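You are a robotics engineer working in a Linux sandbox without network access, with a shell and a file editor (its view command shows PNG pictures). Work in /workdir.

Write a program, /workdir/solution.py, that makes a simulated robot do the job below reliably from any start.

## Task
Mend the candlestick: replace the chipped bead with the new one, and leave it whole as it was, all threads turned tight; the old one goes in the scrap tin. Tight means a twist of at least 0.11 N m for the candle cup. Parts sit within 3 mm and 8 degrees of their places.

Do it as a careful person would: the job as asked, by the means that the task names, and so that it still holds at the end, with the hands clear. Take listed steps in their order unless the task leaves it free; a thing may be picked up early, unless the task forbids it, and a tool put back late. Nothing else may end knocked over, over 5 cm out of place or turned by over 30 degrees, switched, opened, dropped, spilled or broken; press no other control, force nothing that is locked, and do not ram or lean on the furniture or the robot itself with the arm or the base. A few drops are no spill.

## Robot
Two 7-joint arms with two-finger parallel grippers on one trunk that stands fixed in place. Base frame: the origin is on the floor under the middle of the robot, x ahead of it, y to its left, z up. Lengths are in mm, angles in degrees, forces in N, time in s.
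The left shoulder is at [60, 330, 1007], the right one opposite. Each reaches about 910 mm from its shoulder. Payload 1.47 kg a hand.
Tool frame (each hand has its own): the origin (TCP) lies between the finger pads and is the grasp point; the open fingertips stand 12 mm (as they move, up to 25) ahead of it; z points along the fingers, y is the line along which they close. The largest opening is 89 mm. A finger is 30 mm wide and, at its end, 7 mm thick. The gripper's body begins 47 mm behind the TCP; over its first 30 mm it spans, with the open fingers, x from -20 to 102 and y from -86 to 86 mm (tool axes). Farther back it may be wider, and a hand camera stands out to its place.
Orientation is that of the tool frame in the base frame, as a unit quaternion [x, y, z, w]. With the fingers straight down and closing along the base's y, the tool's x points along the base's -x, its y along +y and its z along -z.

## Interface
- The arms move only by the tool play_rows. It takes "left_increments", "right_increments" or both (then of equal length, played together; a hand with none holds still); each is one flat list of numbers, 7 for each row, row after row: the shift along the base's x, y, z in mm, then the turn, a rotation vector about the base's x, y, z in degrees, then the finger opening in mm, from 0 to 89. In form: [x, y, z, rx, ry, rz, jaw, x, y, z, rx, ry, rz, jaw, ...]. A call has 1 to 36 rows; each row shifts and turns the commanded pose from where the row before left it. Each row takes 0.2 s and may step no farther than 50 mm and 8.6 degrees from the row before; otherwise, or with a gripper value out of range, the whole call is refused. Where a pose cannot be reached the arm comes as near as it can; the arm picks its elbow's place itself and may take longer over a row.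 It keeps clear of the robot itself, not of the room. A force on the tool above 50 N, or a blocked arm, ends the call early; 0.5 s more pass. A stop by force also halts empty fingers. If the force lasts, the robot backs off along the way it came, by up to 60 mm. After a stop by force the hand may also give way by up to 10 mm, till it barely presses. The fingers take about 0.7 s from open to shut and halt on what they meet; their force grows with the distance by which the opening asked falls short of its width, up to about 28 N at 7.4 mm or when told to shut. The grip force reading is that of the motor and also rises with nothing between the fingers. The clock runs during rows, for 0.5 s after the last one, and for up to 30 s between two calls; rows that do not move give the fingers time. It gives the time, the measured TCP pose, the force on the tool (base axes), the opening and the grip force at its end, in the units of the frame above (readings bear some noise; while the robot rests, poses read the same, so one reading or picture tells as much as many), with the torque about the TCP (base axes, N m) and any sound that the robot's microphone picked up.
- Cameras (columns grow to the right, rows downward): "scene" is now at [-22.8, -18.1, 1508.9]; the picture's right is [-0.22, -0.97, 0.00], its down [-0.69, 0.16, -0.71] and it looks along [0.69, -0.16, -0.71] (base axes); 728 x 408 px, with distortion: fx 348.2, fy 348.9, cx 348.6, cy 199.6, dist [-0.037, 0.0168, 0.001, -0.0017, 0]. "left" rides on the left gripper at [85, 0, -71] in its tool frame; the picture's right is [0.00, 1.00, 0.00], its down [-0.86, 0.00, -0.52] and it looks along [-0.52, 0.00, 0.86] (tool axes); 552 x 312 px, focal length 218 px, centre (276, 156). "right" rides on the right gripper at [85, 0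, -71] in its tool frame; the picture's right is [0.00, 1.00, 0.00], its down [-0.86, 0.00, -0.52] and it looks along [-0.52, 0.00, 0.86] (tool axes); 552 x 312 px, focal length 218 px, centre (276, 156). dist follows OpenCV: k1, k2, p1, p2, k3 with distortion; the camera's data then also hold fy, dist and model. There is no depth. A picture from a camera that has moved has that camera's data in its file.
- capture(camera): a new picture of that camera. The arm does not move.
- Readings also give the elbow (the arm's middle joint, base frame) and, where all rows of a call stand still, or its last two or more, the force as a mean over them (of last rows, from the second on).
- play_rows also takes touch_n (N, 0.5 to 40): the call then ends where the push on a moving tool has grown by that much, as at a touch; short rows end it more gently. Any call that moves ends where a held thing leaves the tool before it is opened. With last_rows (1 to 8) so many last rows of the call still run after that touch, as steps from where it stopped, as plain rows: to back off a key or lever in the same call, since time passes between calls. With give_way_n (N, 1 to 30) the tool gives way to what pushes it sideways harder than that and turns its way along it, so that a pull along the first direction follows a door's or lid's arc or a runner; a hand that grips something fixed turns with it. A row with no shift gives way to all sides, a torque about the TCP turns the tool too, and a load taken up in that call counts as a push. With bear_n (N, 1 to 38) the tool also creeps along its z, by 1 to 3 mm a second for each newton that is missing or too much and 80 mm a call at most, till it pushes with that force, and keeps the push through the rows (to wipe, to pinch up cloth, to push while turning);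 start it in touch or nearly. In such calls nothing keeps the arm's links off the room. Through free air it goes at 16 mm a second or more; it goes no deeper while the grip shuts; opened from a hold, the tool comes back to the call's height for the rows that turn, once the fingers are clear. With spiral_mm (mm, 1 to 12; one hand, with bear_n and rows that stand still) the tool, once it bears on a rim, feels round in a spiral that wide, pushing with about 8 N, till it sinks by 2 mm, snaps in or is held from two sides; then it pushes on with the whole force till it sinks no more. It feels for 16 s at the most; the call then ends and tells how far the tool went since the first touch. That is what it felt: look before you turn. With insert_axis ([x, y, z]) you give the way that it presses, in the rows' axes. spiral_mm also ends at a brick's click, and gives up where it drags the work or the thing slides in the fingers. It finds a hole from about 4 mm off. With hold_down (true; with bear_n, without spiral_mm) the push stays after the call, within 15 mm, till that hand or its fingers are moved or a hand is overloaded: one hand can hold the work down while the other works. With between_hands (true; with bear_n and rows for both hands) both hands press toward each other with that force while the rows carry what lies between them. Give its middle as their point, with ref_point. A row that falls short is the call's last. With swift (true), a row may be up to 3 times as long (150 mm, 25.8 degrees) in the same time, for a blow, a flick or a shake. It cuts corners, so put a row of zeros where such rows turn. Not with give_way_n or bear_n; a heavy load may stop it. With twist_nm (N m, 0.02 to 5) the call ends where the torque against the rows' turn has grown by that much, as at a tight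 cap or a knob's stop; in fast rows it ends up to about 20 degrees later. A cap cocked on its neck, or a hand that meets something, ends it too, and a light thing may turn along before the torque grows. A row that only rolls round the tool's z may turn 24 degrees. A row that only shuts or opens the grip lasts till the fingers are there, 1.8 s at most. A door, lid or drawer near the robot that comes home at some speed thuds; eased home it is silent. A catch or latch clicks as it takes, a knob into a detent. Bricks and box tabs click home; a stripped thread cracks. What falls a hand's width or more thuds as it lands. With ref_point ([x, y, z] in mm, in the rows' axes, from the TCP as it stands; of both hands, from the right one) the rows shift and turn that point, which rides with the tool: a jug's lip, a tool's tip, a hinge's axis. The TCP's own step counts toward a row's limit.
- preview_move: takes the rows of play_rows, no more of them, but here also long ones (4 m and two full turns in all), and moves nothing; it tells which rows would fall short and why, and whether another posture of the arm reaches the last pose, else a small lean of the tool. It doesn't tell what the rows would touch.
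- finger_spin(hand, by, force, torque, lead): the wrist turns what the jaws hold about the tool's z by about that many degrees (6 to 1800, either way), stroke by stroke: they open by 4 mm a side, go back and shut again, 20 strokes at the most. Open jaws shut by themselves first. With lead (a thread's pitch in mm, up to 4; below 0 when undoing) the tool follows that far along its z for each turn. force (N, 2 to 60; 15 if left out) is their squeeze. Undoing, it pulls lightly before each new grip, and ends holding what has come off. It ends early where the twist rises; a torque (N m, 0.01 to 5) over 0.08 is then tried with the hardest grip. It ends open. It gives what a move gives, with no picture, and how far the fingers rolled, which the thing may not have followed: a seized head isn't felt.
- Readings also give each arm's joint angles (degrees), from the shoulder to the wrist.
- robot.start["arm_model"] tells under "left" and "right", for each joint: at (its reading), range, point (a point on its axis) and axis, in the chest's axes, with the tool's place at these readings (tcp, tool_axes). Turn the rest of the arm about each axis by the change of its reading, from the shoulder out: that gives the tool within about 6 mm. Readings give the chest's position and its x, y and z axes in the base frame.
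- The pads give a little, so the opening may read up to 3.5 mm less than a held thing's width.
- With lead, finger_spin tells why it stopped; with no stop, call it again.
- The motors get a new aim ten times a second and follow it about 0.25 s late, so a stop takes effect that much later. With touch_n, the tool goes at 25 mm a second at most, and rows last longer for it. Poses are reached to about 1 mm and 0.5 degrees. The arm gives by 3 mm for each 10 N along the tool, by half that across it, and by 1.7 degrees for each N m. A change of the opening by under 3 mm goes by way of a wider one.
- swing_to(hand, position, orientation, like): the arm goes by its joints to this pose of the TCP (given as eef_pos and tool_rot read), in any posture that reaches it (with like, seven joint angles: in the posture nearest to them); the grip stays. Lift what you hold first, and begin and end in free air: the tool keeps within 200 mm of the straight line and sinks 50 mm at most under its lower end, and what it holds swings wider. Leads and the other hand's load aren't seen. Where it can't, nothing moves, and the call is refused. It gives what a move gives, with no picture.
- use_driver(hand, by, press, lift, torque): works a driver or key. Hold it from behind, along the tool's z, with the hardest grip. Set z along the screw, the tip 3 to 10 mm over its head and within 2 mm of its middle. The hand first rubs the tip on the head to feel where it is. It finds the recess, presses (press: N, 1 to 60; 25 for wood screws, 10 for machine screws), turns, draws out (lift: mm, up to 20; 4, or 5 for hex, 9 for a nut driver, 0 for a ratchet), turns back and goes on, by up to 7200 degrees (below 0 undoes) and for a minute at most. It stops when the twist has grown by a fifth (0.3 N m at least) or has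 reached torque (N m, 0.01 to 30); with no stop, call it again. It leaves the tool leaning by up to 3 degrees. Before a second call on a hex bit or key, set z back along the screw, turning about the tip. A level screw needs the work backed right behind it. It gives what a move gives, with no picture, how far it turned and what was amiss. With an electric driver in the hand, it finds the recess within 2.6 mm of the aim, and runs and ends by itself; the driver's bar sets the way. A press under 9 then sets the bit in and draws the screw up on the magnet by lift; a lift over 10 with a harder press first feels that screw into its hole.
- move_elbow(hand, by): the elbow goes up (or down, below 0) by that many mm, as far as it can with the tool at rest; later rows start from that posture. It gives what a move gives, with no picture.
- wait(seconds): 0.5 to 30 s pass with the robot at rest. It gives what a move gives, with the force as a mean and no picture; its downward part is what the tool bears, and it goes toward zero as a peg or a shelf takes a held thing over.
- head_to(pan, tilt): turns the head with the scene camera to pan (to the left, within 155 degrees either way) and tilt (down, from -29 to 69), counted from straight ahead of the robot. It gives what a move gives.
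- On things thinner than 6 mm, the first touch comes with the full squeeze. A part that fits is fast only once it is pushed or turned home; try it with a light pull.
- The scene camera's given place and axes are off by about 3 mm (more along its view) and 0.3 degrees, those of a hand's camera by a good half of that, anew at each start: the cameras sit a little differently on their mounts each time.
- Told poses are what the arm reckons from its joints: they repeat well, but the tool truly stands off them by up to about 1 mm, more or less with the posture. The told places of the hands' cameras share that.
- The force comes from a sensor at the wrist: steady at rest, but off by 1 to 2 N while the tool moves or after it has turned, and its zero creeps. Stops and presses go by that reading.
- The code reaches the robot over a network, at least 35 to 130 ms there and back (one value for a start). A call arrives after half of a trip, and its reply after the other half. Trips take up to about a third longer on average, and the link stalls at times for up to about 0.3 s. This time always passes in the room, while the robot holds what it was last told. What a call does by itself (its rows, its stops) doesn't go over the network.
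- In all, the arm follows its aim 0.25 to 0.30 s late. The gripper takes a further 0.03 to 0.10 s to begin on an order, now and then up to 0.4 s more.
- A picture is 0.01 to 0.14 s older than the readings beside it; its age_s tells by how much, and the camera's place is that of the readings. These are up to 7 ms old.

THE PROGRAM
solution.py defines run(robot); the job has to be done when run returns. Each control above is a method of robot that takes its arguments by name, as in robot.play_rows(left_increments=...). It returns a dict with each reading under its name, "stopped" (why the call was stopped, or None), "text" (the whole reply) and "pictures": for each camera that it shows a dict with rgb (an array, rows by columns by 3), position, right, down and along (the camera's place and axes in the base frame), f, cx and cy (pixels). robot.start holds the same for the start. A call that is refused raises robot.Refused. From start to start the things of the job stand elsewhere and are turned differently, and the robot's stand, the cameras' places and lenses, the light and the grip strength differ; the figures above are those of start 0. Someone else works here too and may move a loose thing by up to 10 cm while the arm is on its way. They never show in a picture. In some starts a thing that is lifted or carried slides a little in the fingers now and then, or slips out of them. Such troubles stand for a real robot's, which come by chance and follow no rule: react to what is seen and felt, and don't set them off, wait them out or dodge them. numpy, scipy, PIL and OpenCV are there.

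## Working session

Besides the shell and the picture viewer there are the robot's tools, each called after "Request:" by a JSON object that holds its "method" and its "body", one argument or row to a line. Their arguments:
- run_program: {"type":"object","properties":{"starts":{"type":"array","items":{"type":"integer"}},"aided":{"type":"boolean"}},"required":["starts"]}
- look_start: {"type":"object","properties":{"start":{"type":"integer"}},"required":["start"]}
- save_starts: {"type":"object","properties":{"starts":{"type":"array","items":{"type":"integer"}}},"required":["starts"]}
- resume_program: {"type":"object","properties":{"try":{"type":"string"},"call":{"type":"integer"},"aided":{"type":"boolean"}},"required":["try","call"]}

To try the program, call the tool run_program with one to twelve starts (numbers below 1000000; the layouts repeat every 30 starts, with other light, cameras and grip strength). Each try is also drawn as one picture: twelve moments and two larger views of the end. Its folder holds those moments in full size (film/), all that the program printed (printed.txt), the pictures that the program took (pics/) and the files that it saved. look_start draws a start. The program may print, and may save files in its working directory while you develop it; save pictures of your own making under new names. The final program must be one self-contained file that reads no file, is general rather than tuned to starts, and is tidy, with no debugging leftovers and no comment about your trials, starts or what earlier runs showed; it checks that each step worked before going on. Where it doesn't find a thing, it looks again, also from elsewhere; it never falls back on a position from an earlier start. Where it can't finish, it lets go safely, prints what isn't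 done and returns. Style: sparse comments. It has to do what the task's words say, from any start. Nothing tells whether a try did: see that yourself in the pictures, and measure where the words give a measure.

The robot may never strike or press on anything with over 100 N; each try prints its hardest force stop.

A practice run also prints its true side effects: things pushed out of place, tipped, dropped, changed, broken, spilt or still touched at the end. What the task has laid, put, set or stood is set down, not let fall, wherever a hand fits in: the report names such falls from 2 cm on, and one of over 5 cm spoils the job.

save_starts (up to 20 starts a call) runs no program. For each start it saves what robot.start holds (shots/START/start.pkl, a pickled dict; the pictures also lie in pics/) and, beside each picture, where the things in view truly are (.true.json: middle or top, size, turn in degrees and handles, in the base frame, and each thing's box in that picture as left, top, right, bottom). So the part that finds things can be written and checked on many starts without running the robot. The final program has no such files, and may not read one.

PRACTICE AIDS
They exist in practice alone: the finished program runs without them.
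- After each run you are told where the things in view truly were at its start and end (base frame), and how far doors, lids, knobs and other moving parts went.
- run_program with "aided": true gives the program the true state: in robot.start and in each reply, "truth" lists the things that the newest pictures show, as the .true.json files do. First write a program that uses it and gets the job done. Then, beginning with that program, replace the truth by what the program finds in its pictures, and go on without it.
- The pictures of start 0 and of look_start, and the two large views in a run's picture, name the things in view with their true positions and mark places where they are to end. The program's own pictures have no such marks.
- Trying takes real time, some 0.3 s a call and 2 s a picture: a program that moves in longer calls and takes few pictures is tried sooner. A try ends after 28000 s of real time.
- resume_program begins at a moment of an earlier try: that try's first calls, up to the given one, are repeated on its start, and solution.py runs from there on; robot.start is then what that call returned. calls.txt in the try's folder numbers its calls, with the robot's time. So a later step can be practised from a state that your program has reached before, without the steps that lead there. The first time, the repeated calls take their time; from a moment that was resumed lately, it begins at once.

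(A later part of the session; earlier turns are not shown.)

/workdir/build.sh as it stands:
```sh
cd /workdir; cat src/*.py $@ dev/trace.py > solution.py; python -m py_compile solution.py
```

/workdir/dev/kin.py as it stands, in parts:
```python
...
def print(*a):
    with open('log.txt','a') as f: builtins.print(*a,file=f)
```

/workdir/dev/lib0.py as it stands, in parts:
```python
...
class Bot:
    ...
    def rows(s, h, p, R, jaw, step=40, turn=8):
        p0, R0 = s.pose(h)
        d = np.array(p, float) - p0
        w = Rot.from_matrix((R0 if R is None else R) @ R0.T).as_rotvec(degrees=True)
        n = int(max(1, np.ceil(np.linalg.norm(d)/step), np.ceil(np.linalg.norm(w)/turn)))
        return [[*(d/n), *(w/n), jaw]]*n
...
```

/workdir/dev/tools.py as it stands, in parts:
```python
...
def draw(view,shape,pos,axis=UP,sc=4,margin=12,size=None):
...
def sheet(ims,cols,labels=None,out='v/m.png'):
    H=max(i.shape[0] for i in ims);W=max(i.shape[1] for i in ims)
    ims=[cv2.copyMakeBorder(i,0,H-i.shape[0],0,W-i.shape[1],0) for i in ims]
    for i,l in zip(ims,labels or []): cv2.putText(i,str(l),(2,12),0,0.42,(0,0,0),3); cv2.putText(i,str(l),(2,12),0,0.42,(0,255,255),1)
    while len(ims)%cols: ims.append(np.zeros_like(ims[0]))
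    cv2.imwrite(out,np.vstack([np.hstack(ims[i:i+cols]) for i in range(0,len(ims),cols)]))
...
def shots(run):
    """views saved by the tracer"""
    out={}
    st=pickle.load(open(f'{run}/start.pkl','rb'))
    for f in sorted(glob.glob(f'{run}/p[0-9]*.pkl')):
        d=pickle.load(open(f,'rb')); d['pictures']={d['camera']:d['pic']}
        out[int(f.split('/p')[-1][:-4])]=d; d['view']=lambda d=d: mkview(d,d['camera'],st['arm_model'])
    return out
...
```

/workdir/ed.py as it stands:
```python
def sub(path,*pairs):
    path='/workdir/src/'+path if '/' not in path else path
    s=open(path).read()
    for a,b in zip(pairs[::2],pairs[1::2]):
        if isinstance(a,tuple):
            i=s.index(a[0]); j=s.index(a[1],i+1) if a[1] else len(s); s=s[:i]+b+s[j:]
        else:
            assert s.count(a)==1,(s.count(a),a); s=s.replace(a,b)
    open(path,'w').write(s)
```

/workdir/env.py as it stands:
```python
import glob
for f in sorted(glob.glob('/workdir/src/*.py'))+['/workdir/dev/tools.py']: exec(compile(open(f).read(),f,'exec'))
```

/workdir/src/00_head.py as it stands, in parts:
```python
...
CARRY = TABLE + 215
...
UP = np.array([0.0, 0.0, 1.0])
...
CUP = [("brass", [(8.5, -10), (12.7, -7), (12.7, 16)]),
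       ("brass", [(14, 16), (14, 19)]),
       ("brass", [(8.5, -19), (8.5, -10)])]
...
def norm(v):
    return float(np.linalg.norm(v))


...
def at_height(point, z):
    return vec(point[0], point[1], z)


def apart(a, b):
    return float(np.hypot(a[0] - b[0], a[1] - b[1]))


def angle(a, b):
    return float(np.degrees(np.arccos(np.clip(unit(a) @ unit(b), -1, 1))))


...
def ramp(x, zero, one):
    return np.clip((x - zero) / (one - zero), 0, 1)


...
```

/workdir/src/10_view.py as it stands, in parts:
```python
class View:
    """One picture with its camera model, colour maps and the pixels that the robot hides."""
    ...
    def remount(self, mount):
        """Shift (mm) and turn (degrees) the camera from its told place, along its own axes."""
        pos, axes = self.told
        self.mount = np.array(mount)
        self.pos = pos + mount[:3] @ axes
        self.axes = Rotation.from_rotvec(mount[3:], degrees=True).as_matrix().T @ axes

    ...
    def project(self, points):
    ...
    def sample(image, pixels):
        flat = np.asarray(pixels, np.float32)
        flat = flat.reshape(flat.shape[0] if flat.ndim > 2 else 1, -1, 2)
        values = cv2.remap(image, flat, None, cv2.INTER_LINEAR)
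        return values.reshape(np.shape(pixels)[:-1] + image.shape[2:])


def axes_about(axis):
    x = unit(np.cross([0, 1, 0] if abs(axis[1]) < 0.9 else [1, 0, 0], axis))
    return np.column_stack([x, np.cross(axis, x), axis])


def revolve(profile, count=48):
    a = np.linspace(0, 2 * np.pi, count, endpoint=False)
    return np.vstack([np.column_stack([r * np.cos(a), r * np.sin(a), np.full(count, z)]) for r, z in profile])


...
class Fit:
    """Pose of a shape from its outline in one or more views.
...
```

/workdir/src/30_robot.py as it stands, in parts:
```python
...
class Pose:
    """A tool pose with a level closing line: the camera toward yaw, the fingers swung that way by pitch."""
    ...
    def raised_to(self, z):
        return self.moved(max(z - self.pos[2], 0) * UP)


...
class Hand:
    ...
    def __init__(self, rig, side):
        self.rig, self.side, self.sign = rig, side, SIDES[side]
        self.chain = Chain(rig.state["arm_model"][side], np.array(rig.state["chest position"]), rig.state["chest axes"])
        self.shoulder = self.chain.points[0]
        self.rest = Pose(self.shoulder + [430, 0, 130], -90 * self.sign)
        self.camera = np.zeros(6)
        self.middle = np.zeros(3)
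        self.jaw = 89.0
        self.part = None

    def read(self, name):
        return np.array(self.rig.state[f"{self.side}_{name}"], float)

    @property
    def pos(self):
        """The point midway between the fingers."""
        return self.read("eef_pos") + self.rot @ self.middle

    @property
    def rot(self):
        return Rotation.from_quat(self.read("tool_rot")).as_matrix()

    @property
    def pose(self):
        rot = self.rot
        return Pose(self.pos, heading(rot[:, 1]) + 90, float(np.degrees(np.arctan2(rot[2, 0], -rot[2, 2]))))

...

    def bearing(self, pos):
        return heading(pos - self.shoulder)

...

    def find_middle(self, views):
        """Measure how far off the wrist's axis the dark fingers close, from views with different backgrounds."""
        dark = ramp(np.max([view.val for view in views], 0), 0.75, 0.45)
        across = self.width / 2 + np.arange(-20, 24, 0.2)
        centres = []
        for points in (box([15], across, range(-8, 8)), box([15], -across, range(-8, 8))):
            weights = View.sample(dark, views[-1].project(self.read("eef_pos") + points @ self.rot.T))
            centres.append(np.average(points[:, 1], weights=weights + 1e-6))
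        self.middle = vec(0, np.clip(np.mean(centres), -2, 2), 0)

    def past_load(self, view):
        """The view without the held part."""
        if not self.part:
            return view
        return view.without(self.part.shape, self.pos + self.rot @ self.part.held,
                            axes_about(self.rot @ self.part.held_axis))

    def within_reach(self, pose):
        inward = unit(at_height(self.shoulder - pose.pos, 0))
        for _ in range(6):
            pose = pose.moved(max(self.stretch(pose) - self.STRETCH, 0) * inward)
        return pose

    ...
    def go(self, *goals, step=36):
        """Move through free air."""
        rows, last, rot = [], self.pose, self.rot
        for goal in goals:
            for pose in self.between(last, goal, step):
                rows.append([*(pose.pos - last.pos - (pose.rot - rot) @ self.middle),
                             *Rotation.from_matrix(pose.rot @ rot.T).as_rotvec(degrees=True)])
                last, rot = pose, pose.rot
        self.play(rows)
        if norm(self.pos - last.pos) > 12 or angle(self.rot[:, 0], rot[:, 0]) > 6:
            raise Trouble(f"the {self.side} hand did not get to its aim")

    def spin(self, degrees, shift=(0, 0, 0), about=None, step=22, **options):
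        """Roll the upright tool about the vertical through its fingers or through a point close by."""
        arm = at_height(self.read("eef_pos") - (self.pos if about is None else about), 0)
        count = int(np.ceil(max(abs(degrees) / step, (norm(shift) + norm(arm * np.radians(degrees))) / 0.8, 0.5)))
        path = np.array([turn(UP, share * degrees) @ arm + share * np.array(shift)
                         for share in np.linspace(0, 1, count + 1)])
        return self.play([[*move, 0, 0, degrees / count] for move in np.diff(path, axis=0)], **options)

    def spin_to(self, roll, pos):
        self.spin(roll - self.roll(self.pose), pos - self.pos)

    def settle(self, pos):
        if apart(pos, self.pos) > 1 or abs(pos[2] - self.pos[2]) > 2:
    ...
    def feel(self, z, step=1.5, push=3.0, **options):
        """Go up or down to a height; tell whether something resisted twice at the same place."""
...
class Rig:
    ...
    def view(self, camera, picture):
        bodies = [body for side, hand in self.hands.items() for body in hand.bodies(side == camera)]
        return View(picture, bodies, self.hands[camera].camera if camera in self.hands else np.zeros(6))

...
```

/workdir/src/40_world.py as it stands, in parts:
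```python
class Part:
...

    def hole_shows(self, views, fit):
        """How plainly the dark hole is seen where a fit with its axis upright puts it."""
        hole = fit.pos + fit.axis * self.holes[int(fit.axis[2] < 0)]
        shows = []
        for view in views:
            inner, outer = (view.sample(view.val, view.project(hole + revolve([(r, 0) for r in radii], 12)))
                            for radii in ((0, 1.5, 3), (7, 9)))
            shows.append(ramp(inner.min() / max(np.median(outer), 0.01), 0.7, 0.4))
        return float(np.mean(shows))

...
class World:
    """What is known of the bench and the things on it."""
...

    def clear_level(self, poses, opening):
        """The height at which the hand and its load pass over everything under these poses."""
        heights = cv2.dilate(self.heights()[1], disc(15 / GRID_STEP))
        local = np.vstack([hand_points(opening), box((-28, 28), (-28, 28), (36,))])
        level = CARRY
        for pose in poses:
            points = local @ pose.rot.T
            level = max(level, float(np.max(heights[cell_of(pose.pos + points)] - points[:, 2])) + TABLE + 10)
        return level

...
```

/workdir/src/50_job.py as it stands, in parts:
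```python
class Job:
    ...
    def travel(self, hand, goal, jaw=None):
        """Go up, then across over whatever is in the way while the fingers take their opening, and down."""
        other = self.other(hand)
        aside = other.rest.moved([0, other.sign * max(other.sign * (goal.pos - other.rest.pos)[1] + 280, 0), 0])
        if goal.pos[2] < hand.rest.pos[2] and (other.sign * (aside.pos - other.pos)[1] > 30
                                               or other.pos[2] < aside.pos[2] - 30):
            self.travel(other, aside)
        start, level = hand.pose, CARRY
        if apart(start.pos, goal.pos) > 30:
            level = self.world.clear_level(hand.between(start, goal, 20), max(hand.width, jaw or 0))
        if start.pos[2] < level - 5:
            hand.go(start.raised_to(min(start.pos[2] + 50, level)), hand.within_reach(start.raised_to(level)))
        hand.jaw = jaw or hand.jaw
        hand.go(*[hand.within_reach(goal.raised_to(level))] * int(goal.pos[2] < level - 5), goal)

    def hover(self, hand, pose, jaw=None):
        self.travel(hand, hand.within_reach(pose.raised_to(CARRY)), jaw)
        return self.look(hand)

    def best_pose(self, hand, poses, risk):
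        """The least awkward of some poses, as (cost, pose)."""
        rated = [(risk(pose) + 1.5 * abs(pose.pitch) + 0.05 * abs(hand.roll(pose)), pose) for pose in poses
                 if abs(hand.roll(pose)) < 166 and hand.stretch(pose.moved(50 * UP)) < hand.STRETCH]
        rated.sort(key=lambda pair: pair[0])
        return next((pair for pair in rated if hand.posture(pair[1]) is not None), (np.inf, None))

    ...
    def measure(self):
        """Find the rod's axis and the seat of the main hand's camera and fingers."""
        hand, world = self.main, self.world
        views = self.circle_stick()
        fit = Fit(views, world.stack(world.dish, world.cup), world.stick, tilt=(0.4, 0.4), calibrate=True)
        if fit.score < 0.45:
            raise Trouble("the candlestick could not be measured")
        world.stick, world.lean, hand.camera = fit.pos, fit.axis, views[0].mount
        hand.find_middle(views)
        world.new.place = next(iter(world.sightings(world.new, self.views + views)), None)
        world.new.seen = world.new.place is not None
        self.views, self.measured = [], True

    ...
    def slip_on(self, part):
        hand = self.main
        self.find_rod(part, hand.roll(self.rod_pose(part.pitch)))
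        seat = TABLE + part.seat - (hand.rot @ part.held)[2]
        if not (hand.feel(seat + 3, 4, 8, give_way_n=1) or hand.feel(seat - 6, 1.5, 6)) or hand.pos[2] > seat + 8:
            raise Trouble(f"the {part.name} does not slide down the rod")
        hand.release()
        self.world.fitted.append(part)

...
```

```bash
cd /workdir && cat > _e.py <<'EOF'
from ed import sub
sub('30_robot.py',
"        self.middle = np.zeros(3)\n","",
'''        """The point midway between the fingers."""
        return self.read("eef_pos") + self.rot @ self.middle''','''        return self.read("eef_pos")''',
('    def find_middle','    def past_load'),'',
'''                rows.append([*(pose.pos - last.pos - (pose.rot - rot) @ self.middle),
                             *Rotation.from_matrix(pose.rot @ rot.T).as_rotvec(degrees=True)])''',
'''                rows.append([*(pose.pos - last.pos), *Rotation.from_matrix(pose.rot @ rot.T).as_rotvec(degrees=True)])''',
'''arm = at_height(self.read("eef_pos") - (self.pos if about is None else about), 0)''','''arm = np.zeros(3) if about is None else at_height(self.pos - about, 0)''',
'''    def spin_to(self, roll, pos):
''','''    def spin_to(self, roll, pos):
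        if angle(self.rot[:, 2], -UP) > 1.2:
            self.go(Pose(pos, self.pose.yaw))
''')
sub('50_job.py',"        hand.find_middle(views)\n","")
EOF
python _e.py; cat > t2.py <<'EOF'
from env import *
import re
NM={'candle cup':'cup','brass drip dish':'dish','chipped bead':'old','new bead':'new'}
S=[]
for d in sorted(glob.glob('runs/018_*')+glob.glob('runs/020_*'),key=lambda s:int(s.split('start')[-1])):
    L=open(d+'/log.txt').read().split('\n')
    mount=np.array(eval(re.search(r'\) (\[.*\])',next(l for l in L if l.startswith('   fit 3'))).group(1)))
    for k,s in shots(d).items():
        h=s['camera']
        if h=='scene' or s[h+'_grasp_force']<8: continue
        p=np.array(s[h+'_eef_pos']);R=Rotation.from_quat(s[h+'_tool_rot']).as_matrix()
        c=[(norm(np.array(t['centre'])-p-20*R[:,2]),t['name'],t['centre']) for t in s['truth'] if t['name'] in NM]
        if not c or min(c)[0]>20: continue
        v=s['view'](); v.remount(mount)
        S.append((d[5:]+f'/{k}',NM[min(c)[1]],v,p,R,(np.array(min(c)[2])-p)@R))
pickle.dump([(a,b,v.__dict__,p,R,t) for a,b,v,p,R,t in S],open('/tmp/held.pkl','wb')); print(len(S))
w=World()
sel=[s for s in S if s[1]=='cup' and ('start16' in s[0] or 'start15' in s[0] or '0_start4' in s[0])]+[s for s in S if s[1]!='cup' and 'start15' in s[0]][:6]
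sheet([draw(v,getattr(w,n).shape,p+R@t,size=230,margin=25) for a,n,v,p,R,t in sel],6,[a[4:] for a,*_ in sel])
EOF
python t2.py
```

```text
148
```

View /workdir/v/m.png

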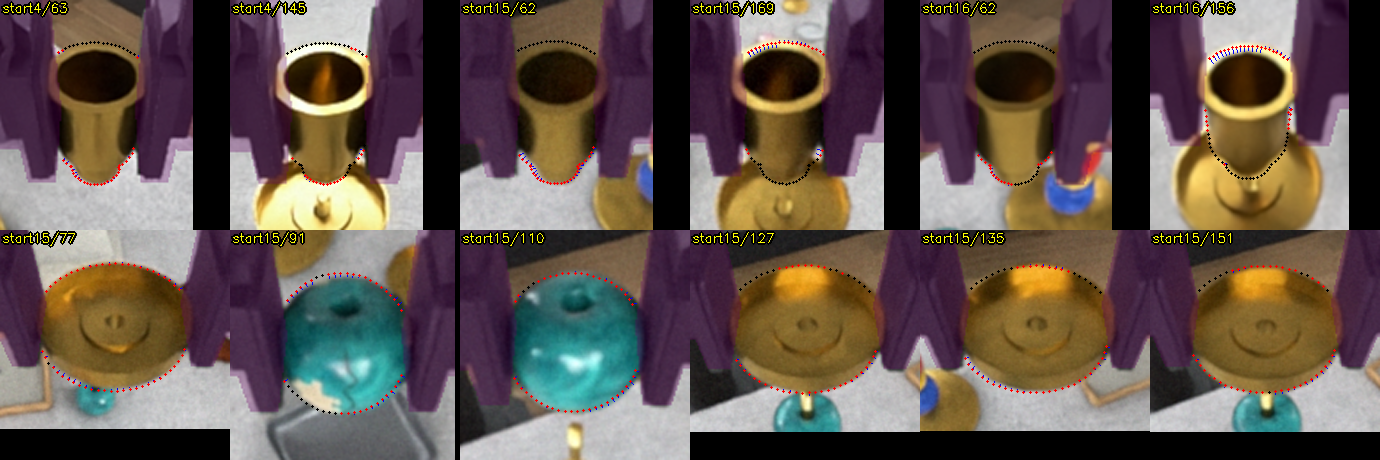

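```bash
cd /workdir && cat > _e.py <<'EOF'
from ed import sub
sub('40_world.py',
'''    def hole_shows(self''','''    def in_fingers(self, view, pos, rot):
        """Where it is seen to sit in the tool frame, or None."""
        if self.shape is CUP:
            rings = [revolve([(r, self.half)], 24) @ axes_about(rot @ self.held_axis).T for r in (9.5, 12.5)]
            places = pos + rot @ self.held - np.arange(-8, 32)[:, None] * UP
            mouth, rim = (view.sample(view.val, view.project(places[:, None] + ring)) for ring in rings)
            scores = np.mean(ramp(mouth / (rim + 0.01), 0.9, 0.5), 1)
            place, score = places[scores.argmax()], scores.max()
        else:
            fits = [Fit([view], self.shape, pos + rot @ self.held - slide * UP, rot @ self.held_axis, (4, 2, 10),
                        frame=rot) for slide in (0, 10, 20)]
            place, score = max(((fit.pos, fit.score) for fit in fits), key=lambda pair: pair[1])
        return (place - pos) @ rot * (1, 0, 1) if score > 0.5 else None

    def hole_shows(self''')
EOF
python _e.py; cat > t3.py <<'EOF'
from env import *
w=World(); E={}
for a,n,vd,p,R,t in pickle.load(open('/tmp/held.pkl','rb')):
    v=View.__new__(View); v.__dict__=vd; part=getattr(w,n)
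    for s in (0,7,18):
        part.held=t*(1,0,1)+s*UP@R
        r=part.in_fingers(v,p,R)
        E.setdefault((n,s),[]).append(None if r is None else r-t)
        if r is not None and norm((r-t)[::2])>3.5: print(a,n,s,r-t)
for k,e in sorted(E.items()):
    g=np.array([x for x in e if x is not None]); print(k,len(g),'/',len(e),g.mean(0)[::2],g.std(0)[::2])
EOF
time python t3.py | tail -50
```

```text
018_start6/146 dish 7 [ 11.44   0.13 -17.58]
018_start8/108 new 0 [ 2.51 -1.31 -3.22]
018_start8/108 new 7 [ 2.49 -1.31 -3.2 ]
018_start8/108 new 18 [ 2.49 -1.31 -3.2 ]
020_start16/139 dish 0 [0.48 0.77 4.36]
020_start16/139 dish 7 [0.38 0.77 4.58]
020_start20/90 old 0 [-2.42  0.6   2.67]
020_start20/90 old 7 [-2.4   0.6   2.61]
020_start23/91 old 0 [-1.49 -1.    3.55]
020_start23/119 new 0 [ 3.18 -0.33 -1.48]
020_start23/119 new 7 [ 3.37 -0.33 -1.7 ]
020_start23/119 new 18 [ 3.74 -0.33 -2.12]
020_start23/159 dish 0 [ 5.7  -0.22 -6.73]
020_start23/159 dish 7 [ 5.7  -0.22 -6.97]
020_start23/159 dish 18 [ 5.67 -0.22 -6.68]
('cup', 0) 47 / 48 [0.   0.04] [0.   0.65]
('cup', 7) 47 / 48 [0.   0.04] [0.   0.65]
('cup', 18) 47 / 48 [0.   0.04] [0.   0.65]
('dish', 0) 50 / 51 [ 0.11 -0.45] [1.11 1.32]
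('dish', 7) 51 / 51 [ 0.33 -0.78] [1.92 2.73]
('dish', 18) 49 / 51 [ 0.16 -0.63] [1.12 1.15]
('new', 0) 25 / 25 [ 0.73 -0.77] [1.44 1.38]
('new', 7) 25 / 25 [ 0.82 -0.89] [1.38 1.31]
('new', 18) 25 / 25 [ 0.91 -1.  ] [1.37 1.24]
('old', 0) 24 / 24 [ 0.36 -0.18] [1.17 1.46]
('old', 7) 24 / 24 [ 0.52 -0.4 ] [1.09 1.26]
('old', 18) 24 / 24 [ 0.58 -0.49] [1.07 1.21]
real	0m21.881s
user	0m20.826s
sys	0m1.247s
```

```bash
cd /workdir && cat > _e.py <<'EOF'
from ed import sub
sub('40_world.py',
('    def in_fingers(self','    def hole_shows(self'),'''    def follow_slide(self, view, pos, rot):
        """Note how far it has slid along its axis in the fingers: by its outline, or the cup by its dark mouth."""
        place, frame = pos + rot @ self.held, axes_about(rot @ self.held_axis)
        if self.shape is CUP:
            slides = np.arange(-8, 32)
            mouth, rim = (view.sample(view.val, view.project(
                [place + revolve([(radius, self.half - slide)], 24) @ frame.T for slide in slides]))
                for radius in (9.5, 12.5))
            score, slide = max(zip(np.mean(ramp(mouth / (rim + 0.01), 0.9, 0.5), 1), slides))
        else:
            fits = [Fit([view], self.shape, place - slide * frame[:, 2], frame[:, 2], (0.3, 0.3, 10), frame=frame)
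                    for slide in (0, 10, 20)]
            score, slide = max((fit.score, (place - fit.pos) @ frame[:, 2]) for fit in fits)
        if score > 0.5 and abs(slide) > 3:
            self.held = self.held - slide * self.held_axis

''',
'''    def clear_level(self, poses, opening):''','''    def clear_level(self, poses, opening, level):''',
'''        level = CARRY
        for pose in poses''','''        for pose in poses''')
sub('30_robot.py',
'''        """The view without the held part."""
        if not self.part:
            return view
''','''        """See how the held part sits, and give the view without it."""
        if not self.part:
            return view
        self.part.follow_slide(view, self.pos, self.rot)
''',
'''    def bearing(self''','''    @property
    def level(self):
        """The height for going across, with room for a load that slides."""
        return CARRY + (12 if self.part else 0)

    def bearing(self''')
sub('50_job.py',
'start, level = hand.pose, CARRY','start, level = hand.pose, hand.level',
'max(hand.width, jaw or 0))','max(hand.width, jaw or 0), level)',
'hand.within_reach(pose.raised_to(CARRY)), jaw)','hand.within_reach(pose.raised_to(hand.level)), jaw)',
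'hand.feel(seat - 6, 1.5, 6)) or hand.pos[2] > seat + 8','hand.feel(seat - 14, 1.5, 5)) or hand.pos[2] > seat + 12',
'''        if not (hand.feel(seat + 3, 4, 8, give_way_n=1) or hand.feel(seat - 14, 1.5, 5)) or hand.pos[2] > seat + 12:''',
'''        entry = hand.pos
        rests = hand.feel(seat + 3, 4, 8, give_way_n=1) or hand.feel(seat - 14, 1.5, 5)
        if not rests or hand.pos[2] > seat + 12 or apart(hand.pos, entry) > 6:''')
EOF
python _e.py; sh build.sh; sed -i 's/r=part.in_fingers(v,p,R)/part.follow_slide(v,p,R); r=part.held/; s/part.held=t\*(1,0,1)+s\*UP@R/part.held_axis=UP@R; part.held=t*(1,0,1)+s*UP@R/' t3.py; python t3.py | tail -30
```

```text
018_start6/146 dish 7 [-0.03  0.14 -7.  ]
018_start6/146 dish 18 [ -0.07   0.17 -18.  ]
020_start16/139 dish 7 [ 0.02  0.8  -7.  ]
020_start16/139 dish 18 [  0.04   0.84 -18.  ]
('cup', 0) 48 / 48 [0. 0.] [0. 0.]
('cup', 7) 48 / 48 [0.03 0.14] [0.22 0.69]
('cup', 18) 48 / 48 [0.03 0.14] [0.22 0.69]
('dish', 0) 51 / 51 [0. 0.] [0. 0.]
('dish', 7) 51 / 51 [-0.   -0.72] [0.01 1.52]
('dish', 18) 51 / 51 [-0.   -1.17] [0.01 3.51]
('new', 0) 25 / 25 [0. 0.] [0. 0.]
('new', 7) 25 / 25 [ 0.05 -0.48] [0.23 0.8 ]
('new', 18) 25 / 25 [ 0.05 -0.51] [0.25 0.8 ]
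('old', 0) 24 / 24 [0. 0.] [0. 0.]
('old', 7) 24 / 24 [-0.02  0.06] [0.11 0.81]
('old', 18) 24 / 24 [-0.02  0.02] [0.11 0.82]
```

```bash
cd /workdir && ls && wc -l src/*.py && cat build.sh && cat src/50_job.py
```

```text
__pycache__
_e.py
build.sh
dab.py
dev
ed.py
env.py
lg.sh
mo.py
mont.py
pics
runs
shots
sm.py
solution.py
src
start0
survey.py
t.py
t1.py
t2.py
t3.py
tl.sh
v
   66 src/00_head.py
  205 src/10_view.py
   99 src/20_find.py
   42 src/25_bench.py
  258 src/30_robot.py
  169 src/40_world.py
  560 src/50_job.py
 1399 total
cd /workdir; cat src/*.py $@ dev/trace.py > solution.py; python -m py_compile solution.py


class Job:
    """The steps of the repair."""

    SWING = 150
    TWIST = 0.21
    YAWS = range(0, 360, 15)

    def __init__(self, robot):
        self.rig, self.world = Rig(robot), World()
        self.hands = list(self.rig.hands.values())
        self.main, self.free_strokes, self.failed_grasps = None, 0, []
        self.views = [self.rig.view(camera, picture) for camera, picture in robot.start["pictures"].items()]
        for view in self.views:
            self.world.bench.add(view)
        self.surveyed = self.measured = self.scrapped = self.tight = self.crooked = self.upset = self.done = False

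    # Moving about

    def other(self, hand):
        return next(other for other in self.hands if other is not hand)

    def travel(self, hand, goal, jaw=None):
        """Go up, then across over whatever is in the way while the fingers take their opening, and down."""
        other = self.other(hand)
        aside = other.rest.moved([0, other.sign * max(other.sign * (goal.pos - other.rest.pos)[1] + 280, 0), 0])
        if goal.pos[2] < hand.rest.pos[2] and (other.sign * (aside.pos - other.pos)[1] > 30
                                               or other.pos[2] < aside.pos[2] - 30):
            self.travel(other, aside)
        start, level = hand.pose, hand.level
        if apart(start.pos, goal.pos) > 30:
            level = self.world.clear_level(hand.between(start, goal, 20), max(hand.width, jaw or 0), level)
        if start.pos[2] < level - 5:
            hand.go(start.raised_to(min(start.pos[2] + 50, level)), hand.within_reach(start.raised_to(level)))
        hand.jaw = jaw or hand.jaw
        hand.go(*[hand.within_reach(goal.raised_to(level))] * int(goal.pos[2] < level - 5), goal)

    def hover(self, hand, pose, jaw=None):
        self.travel(hand, hand.within_reach(pose.raised_to(hand.level)), jaw)
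        return self.look(hand)

    def best_pose(self, hand, poses, risk):
        """The least awkward of some poses, as (cost, pose)."""
        rated = [(risk(pose) + 1.5 * abs(pose.pitch) + 0.05 * abs(hand.roll(pose)), pose) for pose in poses
                 if abs(hand.roll(pose)) < 166 and hand.stretch(pose.moved(50 * UP)) < hand.STRETCH]
        rated.sort(key=lambda pair: pair[0])
        return next((pair for pair in rated if hand.posture(pair[1]) is not None), (np.inf, None))

    def rod_pose(self, pitch):
        """The main hand's pose for work at the rod with that pitch, or None."""
        place, bearing = self.world.on_rod(ROD_TOP), self.main.bearing(self.world.stick)
        poses = [Pose(place, bearing + yaw, pitch) for yaw in self.YAWS]
        return self.best_pose(self.main, poses, lambda pose: 0)[1]

    # Finding things

    def look(self, hand=None):
        view = self.rig.look(hand.side if hand else "scene")
        self.world.bench.add(view)
        return hand.past_load(view) if hand else view

    def head_views(self):
        """Scene views, first as the head stands and then with it turned this way and that."""
        yield self.look()
        pan, tilt = self.rig.robot.start["head pan, tilt"]
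        for aim in ((0, 40), (25, 45), (-25, 45), (pan, tilt)):
            self.rig.call("head_to", pan=aim[0], tilt=aim[1])
            yield self.look()

    def find_stick(self, views):
        for view in self.head_views():
            place = find_candlestick(views + [view])
            if place is not None:
                self.world.stick = place
                return view
        raise Trouble("the candlestick is not in sight")

    def find_tin(self, views, near, radius):
        place, yaw, score = find_tin(views, grid_around(near, radius))
        if score > 0.4:
            self.world.tin, self.world.tin_yaw = place, yaw
        return score > 0.4

    def survey(self):
        world = self.world
        for hand in self.hands:
            self.rig.call("swing_to", hand=hand.side, position=hand.rest.pos.tolist(),
                          orientation=Rotation.from_matrix(hand.rest.rot).as_quat().tolist(),
                          like=hand.posture(hand.rest).tolist())
        self.views.append(self.find_stick([]))
        world.bench.find_edge()
        self.main = self.main or min(self.hands, key=lambda hand: apart(hand.shoulder, world.stick))
        if not (self.find_tin(self.views, world.stick, 450)
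                or any(self.find_tin([view], world.stick, 600) for view in self.head_views())):
            raise Trouble("the scrap tin is not in sight")
        self.surveyed = True

    def reach_stick(self, roll, jaw=None):
        """Bring the main hand over the candlestick, following it if it has been moved."""
        hand, world = self.main, self.world
        for _ in range(4):
            view = self.hover(hand, Pose(world.stick, hand.bearing(world.stick) + roll), jaw)
            fit = Fit([view], world.stack(), world.stick, world.lean)
            if fit.score < 0.45:
                self.find_stick([view])
                continue
            moved, world.stick = apart(world.stick, fit.pos), fit.pos
            if moved < 10:
                return view
        raise Trouble("the candlestick could not be made out")

    def circle_stick(self):
        """Views of the candlestick from three sides."""
        hand = self.main
        views = [self.reach_stick(120, 55)]
        for roll in (0, -120):
            hand.spin_to(roll, self.world.on_rod(CARRY))
            views.append(self.look(hand))
        return views

    def measure(self):
        """Find the rod's axis and the seat of the main hand's camera and fingers."""
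        hand, world = self.main, self.world
        views = self.circle_stick()
        fit = Fit(views, world.stack(world.dish, world.cup), world.stick, tilt=(0.4, 0.4), calibrate=True)
        if fit.score < 0.45:
            raise Trouble("the candlestick could not be measured")
        world.stick, world.lean, hand.camera = fit.pos, fit.axis, views[0].mount
        world.new.place = next(iter(world.sightings(world.new, self.views + views)), None)
        world.new.seen = world.new.place is not None
        self.views, self.measured = [], True

    def seek(self, part):
        """Look for a part that is not where it was left: on the rod first, then ever farther around."""
        world = self.world
        views = self.circle_stick()
        if part.seat > max([other.seat for other in world.fitted], default=0):
            fit = Fit(views, part.shape, world.on_rod(TABLE + part.seat), shift=(1, 1, 4), tilt=(2, 2))
            if fit.score > 0.35 and apart(fit.pos, world.stick) < 5:
                world.fitted.append(part)
                part.place, part.axis, part.seen = None, UP, True
                return
        tried = []
        for views in self.wider_views(views):
            places = [place for place in world.sightings(part, views) if all(apart(place, old) > 25 for old in tried)]
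            for place in places[:1]:
                tried.append(place)
                if self.examine(part, place):
                    return
        raise Trouble(f"the {part.name} is not in sight")

    def wider_views(self, views):
        yield views + [self.look()]
        for hand in self.hands:
            self.travel(hand, hand.rest)
        views = views + [self.look(hand) for hand in self.hands]
        for view in self.head_views():
            yield views + [view]

    def examine(self, part, place):
        """Look at a place from two sides; tell whether the part lies there, and note how."""
        views, yaws, last = [], self.YAWS, part.place
        part.place, part.axis = place, UP
        for _ in range(2):
            hand, pose = self.choose_grasp(part, self.main, yaws, 60)
            if pose is None:
                break
            self.travel(hand, pose, 70)
            views.append(self.look(hand).without(self.world.stack()[1:], self.world.stick))
            yaws = [yaw for yaw in yaws if abs(wrap(yaw - pose.yaw)) > 50]
        score, fit = part.lying(views, place) if views else (0, None)
        part.seen = score > 0.4
        part.place, part.axis = (fit.pos, fit.axis) if part.seen else (last, UP)
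        if angle(part.axis, UP) < 8:
            part.axis = UP
        return part.seen

    def respot(self, part, views):
        """Fit a loose part in the newest views; tell whether it still lies where it was thought to."""
        views = [view.without(self.world.stack()[1:], self.world.stick) for view in views]
        resting = TABLE + part.standing(part.axis)
        fit = Fit(views[-1:], part.shape, part.place, part.axis, (20, 20, 3))
        if fit.score > 0.35 and apart(fit.pos, part.place) < 12:
            fit = Fit(views, part.shape, part.place, part.axis, (20, 20, 4 if len(views) > 1 else 0))
            if fit.pos[2] < resting + 2.5:
                fit = Fit(views, part.shape, at_height(fit.pos, resting), part.axis, reach=5)
            part.place = fit.pos
            return True
        for place in self.world.sightings(part, views[-1:]):
            fit = Fit(views[-1:], part.shape, place)
            if fit.score > 0.7:
                part.place = fit.pos
                return False
        part.seen = False
        raise Trouble(f"the {part.name} is not where it was")

    # Handling loose parts

    def choose_grasp(self, part, favoured, yaws=YAWS, above=0):
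        """The hand and pose that take a loose part best; one that lies is taken so that it can be stood up."""
        pitches = (-24, -12, 0, 12, 24) + (() if part is self.world.dish else (36, 45))
        tilt = angle(part.axis, UP)
        if 35 < tilt < 145:
            yaws = [heading(part.axis) + end + off for end in (0, 180) for off in (0, -15, 15)]
        crowding = self.world.risk(part.width + 16, part)

        def risk(hand, pose):
            cost = crowding(pose) + 120 * sum(hand is other and apart(pose.pos, failed.pos) < 20
                                              and abs(wrap(pose.yaw - failed.yaw)) < 40
                                              for other, failed in self.failed_grasps)
            if tilt < 35:
                return cost
            off = abs(wrap(pose.yaw - heading(part.axis))) * (tilt < 145)
            return cost + 8 * pose.pitch + 2 * (min(off, 180 - off) if part.shape is BEAD else off)

        poses = [part.grasp(part.place, yaw, pitch, part.axis).moved(above * UP)
                 for yaw in yaws for pitch in pitches + (-32,) * (tilt > 35)]
        options = [(*self.best_pose(hand, poses, partial(risk, hand)), hand) for hand in self.hands]
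        _, pose, hand = min(options, key=lambda option: option[0] + 80 * (option[2] is not favoured))
        return hand, pose

    def close_in(self, hand, part, pose):
        """Come down around a part in stages; tell whether it stayed put all the while."""
        def goal():
            return part.grasp(part.place, pose.yaw, pose.pitch, part.axis)

        views = [self.hover(hand, pose, part.width + 16)]
        if not self.respot(part, views):
            return False
        hand.go(goal().moved(45 * UP))
        views.append(self.look(hand))
        if not self.respot(part, views):
            return False
        if hand.slide(goal().pos - hand.pos, 5, touch_n=4) and hand.feel(goal().pos[2]):
            if hand.pos[2] > goal().pos[2] + 6:
                raise Trouble(f"something is in the way at the {part.name}")
            hand.slide(2 * UP, 2)
        views.append(self.look(hand))
        if not self.respot(part, views):
            return False
        hand.settle(at_height(goal().pos, hand.pos[2]))
        return True

    def clasp(self, hand, part, place):
        hand.grip(0)
        if abs(hand.width - part.width) > 4:
            hand.grip(max(hand.width, part.width) + 14)
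            part.seen = part in self.world.fitted
            raise Trouble(f"the fingers did not close on the {part.name}")
        part.held = (place - hand.pos) @ hand.rot * (1, 0, 1)
        part.held_axis = unit(part.axis @ hand.rot * (1, 0, 1))
        if part.shape is BEAD and not -70 < part.pitch < 110:
            part.held_axis = -part.held_axis

    def pick(self, part, favoured):
        for _ in range(4):
            hand, pose = self.choose_grasp(part, favoured)
            if pose is None:
                part.seen = False
                raise Trouble(f"the {part.name} is out of reach")
            self.failed_grasps.append((hand, pose))
            if self.close_in(hand, part, pose):
                self.clasp(hand, part, part.place)
                self.failed_grasps.clear()
                hand.part, part.place = part, None
                return hand
        raise Trouble(f"the {part.name} could not be picked up")

    def choose_spot(self, hand, part, pitch, then, lean):
        """A bare place for the part, as (cost, pose), where the next hand reaches it with no more than that lean."""
        risk = self.world.risk(part.width + 16)
        options = [(np.inf, None)]
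        for spot, cost in self.world.free_spots(part):
            place = spot + part.half * UP
            if then.stretch(part.grasp(place, then.bearing(place), lean).moved(50 * UP)) > then.STRETCH - 8:
                continue
            awkward, pose = self.best_pose(hand, [part.grasp(place, yaw, pitch) for yaw in self.YAWS], risk)
            if pose is not None:
                options.append((cost + awkward, pose))
            if len(options) > 30:
                break
        return min(options, key=lambda option: option[0])

    def set_down(self, hand, pose, floor, above):
        """Lower the held part onto a floor, by feel for the last stretch, and let go."""
        part = hand.part
        axis = pose.rot @ part.held_axis
        z = floor + part.standing(axis) - (pose.rot @ part.held)[2]
        hand.go(Pose(at_height(pose.pos, z + above), pose.yaw, pose.pitch))
        if not (hand.feel(z + 5, 4) or hand.feel(z - 10)) or hand.pos[2] > z + 16:
            raise Trouble(f"the {part.name} did not come to rest")
        part.place = at_height(hand.pos + hand.rot @ part.held, TABLE + part.half)
        part.axis, part.seen = UP, angle(axis, UP) < 10 and angle(part.axis, UP) < 10
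        hand.release()

    def park(self, hand, then=None):
        part, then = hand.part, then or self.main
        pitch = float(np.clip(part.pitch, -24, 60))
        for tilt, lean in ((0, 0 if part is self.world.cup else 24), (8, 12), (-10, 24)):
            pose = self.choose_spot(hand, part, pitch + tilt, then, lean)[1]
            if pose is not None:
                self.hover(hand, pose)
                return self.set_down(hand, pose, TABLE, 22)
        raise Trouble(f"there is no room to put down the {part.name}")

    def take(self, part):
        """Pick up a part; tell whether the main hand now holds it fit for the rod, or has only shifted it."""
        hand = self.pick(part, self.main)
        squarely = angle(part.axis, UP) < 1 and (abs(part.pitch) < 2 or part is not self.world.cup)
        if hand is self.main and squarely and self.rod_pose(part.pitch):
            return True
        self.park(hand)
        return False

    def tin_pose(self, hand):
        world, part = self.world, self.world.old
        poses = [part.holding(world.tin + (4 + part.half) * UP, world.tin_yaw + yaw, pitch)
                 for yaw in self.YAWS for pitch in (0, 12, 24, 36)]
        return self.best_pose(hand, poses, world.risk(part.width + 14))[1]

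    def check_tin(self, views):
        world, part = self.world, self.world.old
        self.find_tin(views, world.tin, 130)
        inside = [place for place in world.sightings(part, views) if world.in_tin(place)]
        self.scrapped = part.seen = bool(inside)
        if not inside:
            raise Trouble("the chipped bead is not in the scrap tin")
        part.place = inside[0]

    def scrap(self):
        world, part = self.world, self.world.old
        if not self.main.part and world.in_tin(part.place):
            self.scrapped = True
            return
        able = [hand for hand in self.hands if self.tin_pose(hand)]
        hand = self.main if self.main.part else self.pick(part, (able + [self.main])[0])
        for _ in range(4):
            tin, pose = world.tin, self.tin_pose(hand)
            if pose is None:
                return self.park(hand, self.other(hand))
            view = self.hover(hand, pose)
            if not (self.find_tin([view], tin, 130) or self.find_tin([view, self.look()], tin, 260)):
                self.surveyed = False
                raise Trouble("the scrap tin is not in sight")
            if apart(tin, world.tin) < 15:
                self.set_down(hand, pose.moved(world.tin - tin), TABLE + 4, 38)
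                return self.check_tin([self.hover(hand, pose)])
        raise Trouble("the scrap tin could not be made out")

    # Work at the rod

    def threaded(self):
        """Tell by a light pull whether the held cup is on the thread."""
        return self.main.feel(self.main.pos[2] + 7, 1)

    def surround(self, part, roll, pitch=0.0):
        """Lower the open fingers around a part on the rod."""
        hand = self.main
        self.reach_stick(roll, part.width + 24)
        goal = part.grasp(self.world.on_rod(TABLE + part.seat), hand.pose.yaw, pitch)
        if pitch:
            hand.go(goal.raised_to(CARRY))
        if hand.slide(goal.pos - hand.pos, 5, touch_n=5) and hand.feel(goal.pos[2]):
            raise Trouble(f"something is in the way at the {part.name}")
        hand.settle(goal.pos)

    def grip_cup(self, roll):
        hand, cup = self.main, self.world.cup
        place = self.world.on_rod(TABLE + cup.seat + 3)
        hand.spin_to(roll, place + cup.depth * UP)
        self.clasp(hand, cup, place)

    def unscrew(self):
        hand = self.main
        self.surround(self.world.cup, -self.SWING)
        self.tight = self.crooked = False
        for _ in range(12):
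            self.grip_cup(-self.SWING)
            hand.spin(2 * self.SWING, PITCH * self.SWING / 180 * UP)
            if not self.threaded():
                return
            self.free_strokes += 1
            hand.release(10)
        raise Trouble("the candle cup does not come off")

    def lift_off(self):
        """Draw the held part up off the rod, or leave it there if it sticks."""
        hand = self.main
        if hand.feel(ROD_TOP + hand.part.half + 28, 4, 7, give_way_n=1):
            part = hand.lose()
            hand.release()
            raise Trouble(f"the {part.name} sticks on the rod")

    def take_off(self):
        hand, world = self.main, self.world
        part, pitch = world.fitted[-1], 0
        if part is world.cup:
            self.unscrew()
        else:
            if part is world.dish and self.choose_spot(hand, part, 0, hand, 0)[0] > 250:
                pitch = 20
            self.surround(part, 0, pitch)
            self.clasp(hand, part, world.on_rod(TABLE + part.seat))
        hand.part = world.fitted.pop()
        self.lift_off()
        if part is not world.old:
            self.park(hand)

    def find_rod(self, part, roll):
        """Dab the held part on the rod's tip, here and there, until the tip sinks into its hole."""
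        hand = self.main
        self.reach_stick(roll)
        pose = part.holding(self.world.on_rod(ROD_TOP + part.half), hand.pose.yaw, part.pitch)
        across = 1.5 * Pose(pose.pos, pose.yaw).rot[:, :2]
        offsets = sorted(((x + y / 2, 0.87 * y) for x in range(-4, 5) for y in range(-2, 3)),
                         key=lambda offset: np.hypot(offset[0], 1.2 * offset[1]))
        places = [pose.pos + across @ offset for offset in offsets[:25]]
        rim, touches = pose.pos[2], []
        while places and len(touches) < 30:
            place, above = places.pop(0), 2.5 if touches else 12
            hand.go(hand.pose.raised_to(rim + above), Pose(at_height(place, rim + above), pose.yaw, pose.pitch), step=8)
            hand.slide(-(above + 7.5) * UP, 1.2, touch_n=4)
            touches.append((hand.pos[2], place))
            rim = max(rim, hand.pos[2])
            if hand.pos[2] < rim - 2:
                return
            deepest = min(range(len(touches)), key=lambda index: touches[index][0])
            if touches[deepest][0] < rim - 2:
                places.insert(0, touches[deepest][1])
                touches[deepest] = (rim, places[0])
        raise Trouble(f"the {part.name} does not go onto the rod")

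    def slip_on(self, part):
        hand = self.main
        self.find_rod(part, hand.roll(self.rod_pose(part.pitch)))
        seat = TABLE + part.seat - (hand.rot @ part.held)[2]
        entry = hand.pos
        rests = hand.feel(seat + 3, 4, 8, give_way_n=1) or hand.feel(seat - 14, 1.5, 5)
        if not rests or hand.pos[2] > seat + 12 or apart(hand.pos, entry) > 6:
            raise Trouble(f"the {part.name} does not slide down the rod")
        hand.release()
        self.world.fitted.append(part)

    def start_cup(self):
        hand, world = self.main, self.world
        self.find_rod(world.cup, self.SWING)
        hand.spin(-2 * self.SWING, about=world.on_rod(ROD_TOP), step=15, bear_n=5, twist_nm=0.15)
        if not self.threaded():
            raise Trouble("the candle cup did not catch the thread")
        self.free_strokes -= 1
        hand.release(10)
        world.fitted.append(world.cup)

    def tighten(self):
        """Run the cup down, then twist it slowly, pressing so that the foot stays put, until it turns no farther."""
        hand, world, stopped = self.main, self.world, False
        if norm(hand.pos - world.on_rod(TABLE + world.cup.seat + 19)) > 6:
            self.surround(world.cup, self.SWING)
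        while self.free_strokes > 0:
            self.grip_cup(self.SWING)
            binds = hand.spin(-2 * self.SWING, -PITCH * self.SWING / 180 * UP, step=18, twist_nm=self.TWIST)
            self.free_strokes = 0 if binds else self.free_strokes - 1
            hand.release(10)
        for _ in range(16):
            self.grip_cup(40)
            again, stopped = stopped, hand.spin(-80, step=3, bear_n=8, give_way_n=1, twist_nm=self.TWIST)
            self.tight = again and stopped and hand.roll(hand.pose) > 22
            if not (stopped or self.threaded()):
                hand.part = world.fitted.pop()
                raise Trouble("the candle cup is not on the thread")
            hand.release(10)
            if self.tight:
                return
        raise Trouble("the candle cup does not come tight")

    def inspect(self):
        """Feel whether the cup's rim is down at its height, and see that the chipped bead is still in the tin."""
        hand, world = self.main, self.world
        rim = TABLE + world.cup.seat + world.cup.half + tip_ahead(20)
        self.travel(hand, Pose(world.on_rod(rim + 14), hand.pose.yaw))
        hand.grip(20)
        touched = hand.feel(rim - 5)
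        self.crooked = not touched or hand.pos[2] > rim + 2.8
        hand.slide(15 * UP, 8)
        if self.crooked:
            raise Trouble("the candle cup does not sit right")
        self.travel(hand, hand.rest)
        self.check_tin([self.look()])
        self.done = True

    def advance(self):
        """Do the next step that is still to do."""
        world = self.world
        missing = [part for part in world.parts if not part.seen]
        if self.upset:
            self.empty_hands()
        elif not self.surveyed:
            self.survey()
        elif not self.measured:
            self.measure()
        elif missing:
            self.seek(missing[0])
        elif world.old in world.fitted or self.crooked:
            self.take_off()
        elif not self.scrapped:
            self.scrap()
        elif len(world.fitted) < 3:
            part = (world.new, world.dish, world.cup)[len(world.fitted)]
            if self.take(part):
                self.start_cup() if part is world.cup else self.slip_on(part)
        elif not self.tight:
            self.tighten()
        else:
            self.inspect()

    def empty_hands(self):
        """After a setback, put down what is held so that the step can begin afresh."""
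        for hand in self.hands:
            if hand.part:
                if apart(hand.pos, self.world.stick) < 25 and hand.pos[2] < ROD_TOP + hand.part.half + 25:
                    self.lift_off()
                self.park(hand)
            elif hand.jaw == 0:
                hand.release()
        self.upset = False

    def withdraw(self, hand):
        """Lower what is still held until it rests, let go, and get clear."""
        if hand.part:
            hand.feel(TABLE + 15, 4)
            hand.release()
        self.travel(hand, hand.rest)

    def left_undone(self):
        world = self.world
        steps = {"the chipped bead is not in the scrap tin": self.scrapped,
                 **{f"the {part.name} is not on the rod": part in world.fitted for part in world.parts[1:]},
                 "the candle cup is not screwed tight": self.tight and not self.crooked}
        return [text for text, done in steps.items() if not done] or ["the last check is missing"]


def run(robot):
    job, setbacks = Job(robot), 0
    for _ in range(90):
        try:
            job.advance()
        except (Trouble, robot.Refused) as trouble:
            print(f"Setback: {trouble}.")
            job.upset, setbacks = True, setbacks + 1
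        if job.done:
            return
        if setbacks > 14 + 2 * job.upset:
            break
    print(f"Not done: {'; '.join(job.left_undone())}.")
    for hand in job.hands:
        try:
            job.withdraw(hand)
        except (Trouble, robot.Refused) as trouble:
            print(f"The {hand.side} hand could not withdraw: {trouble}.")
```

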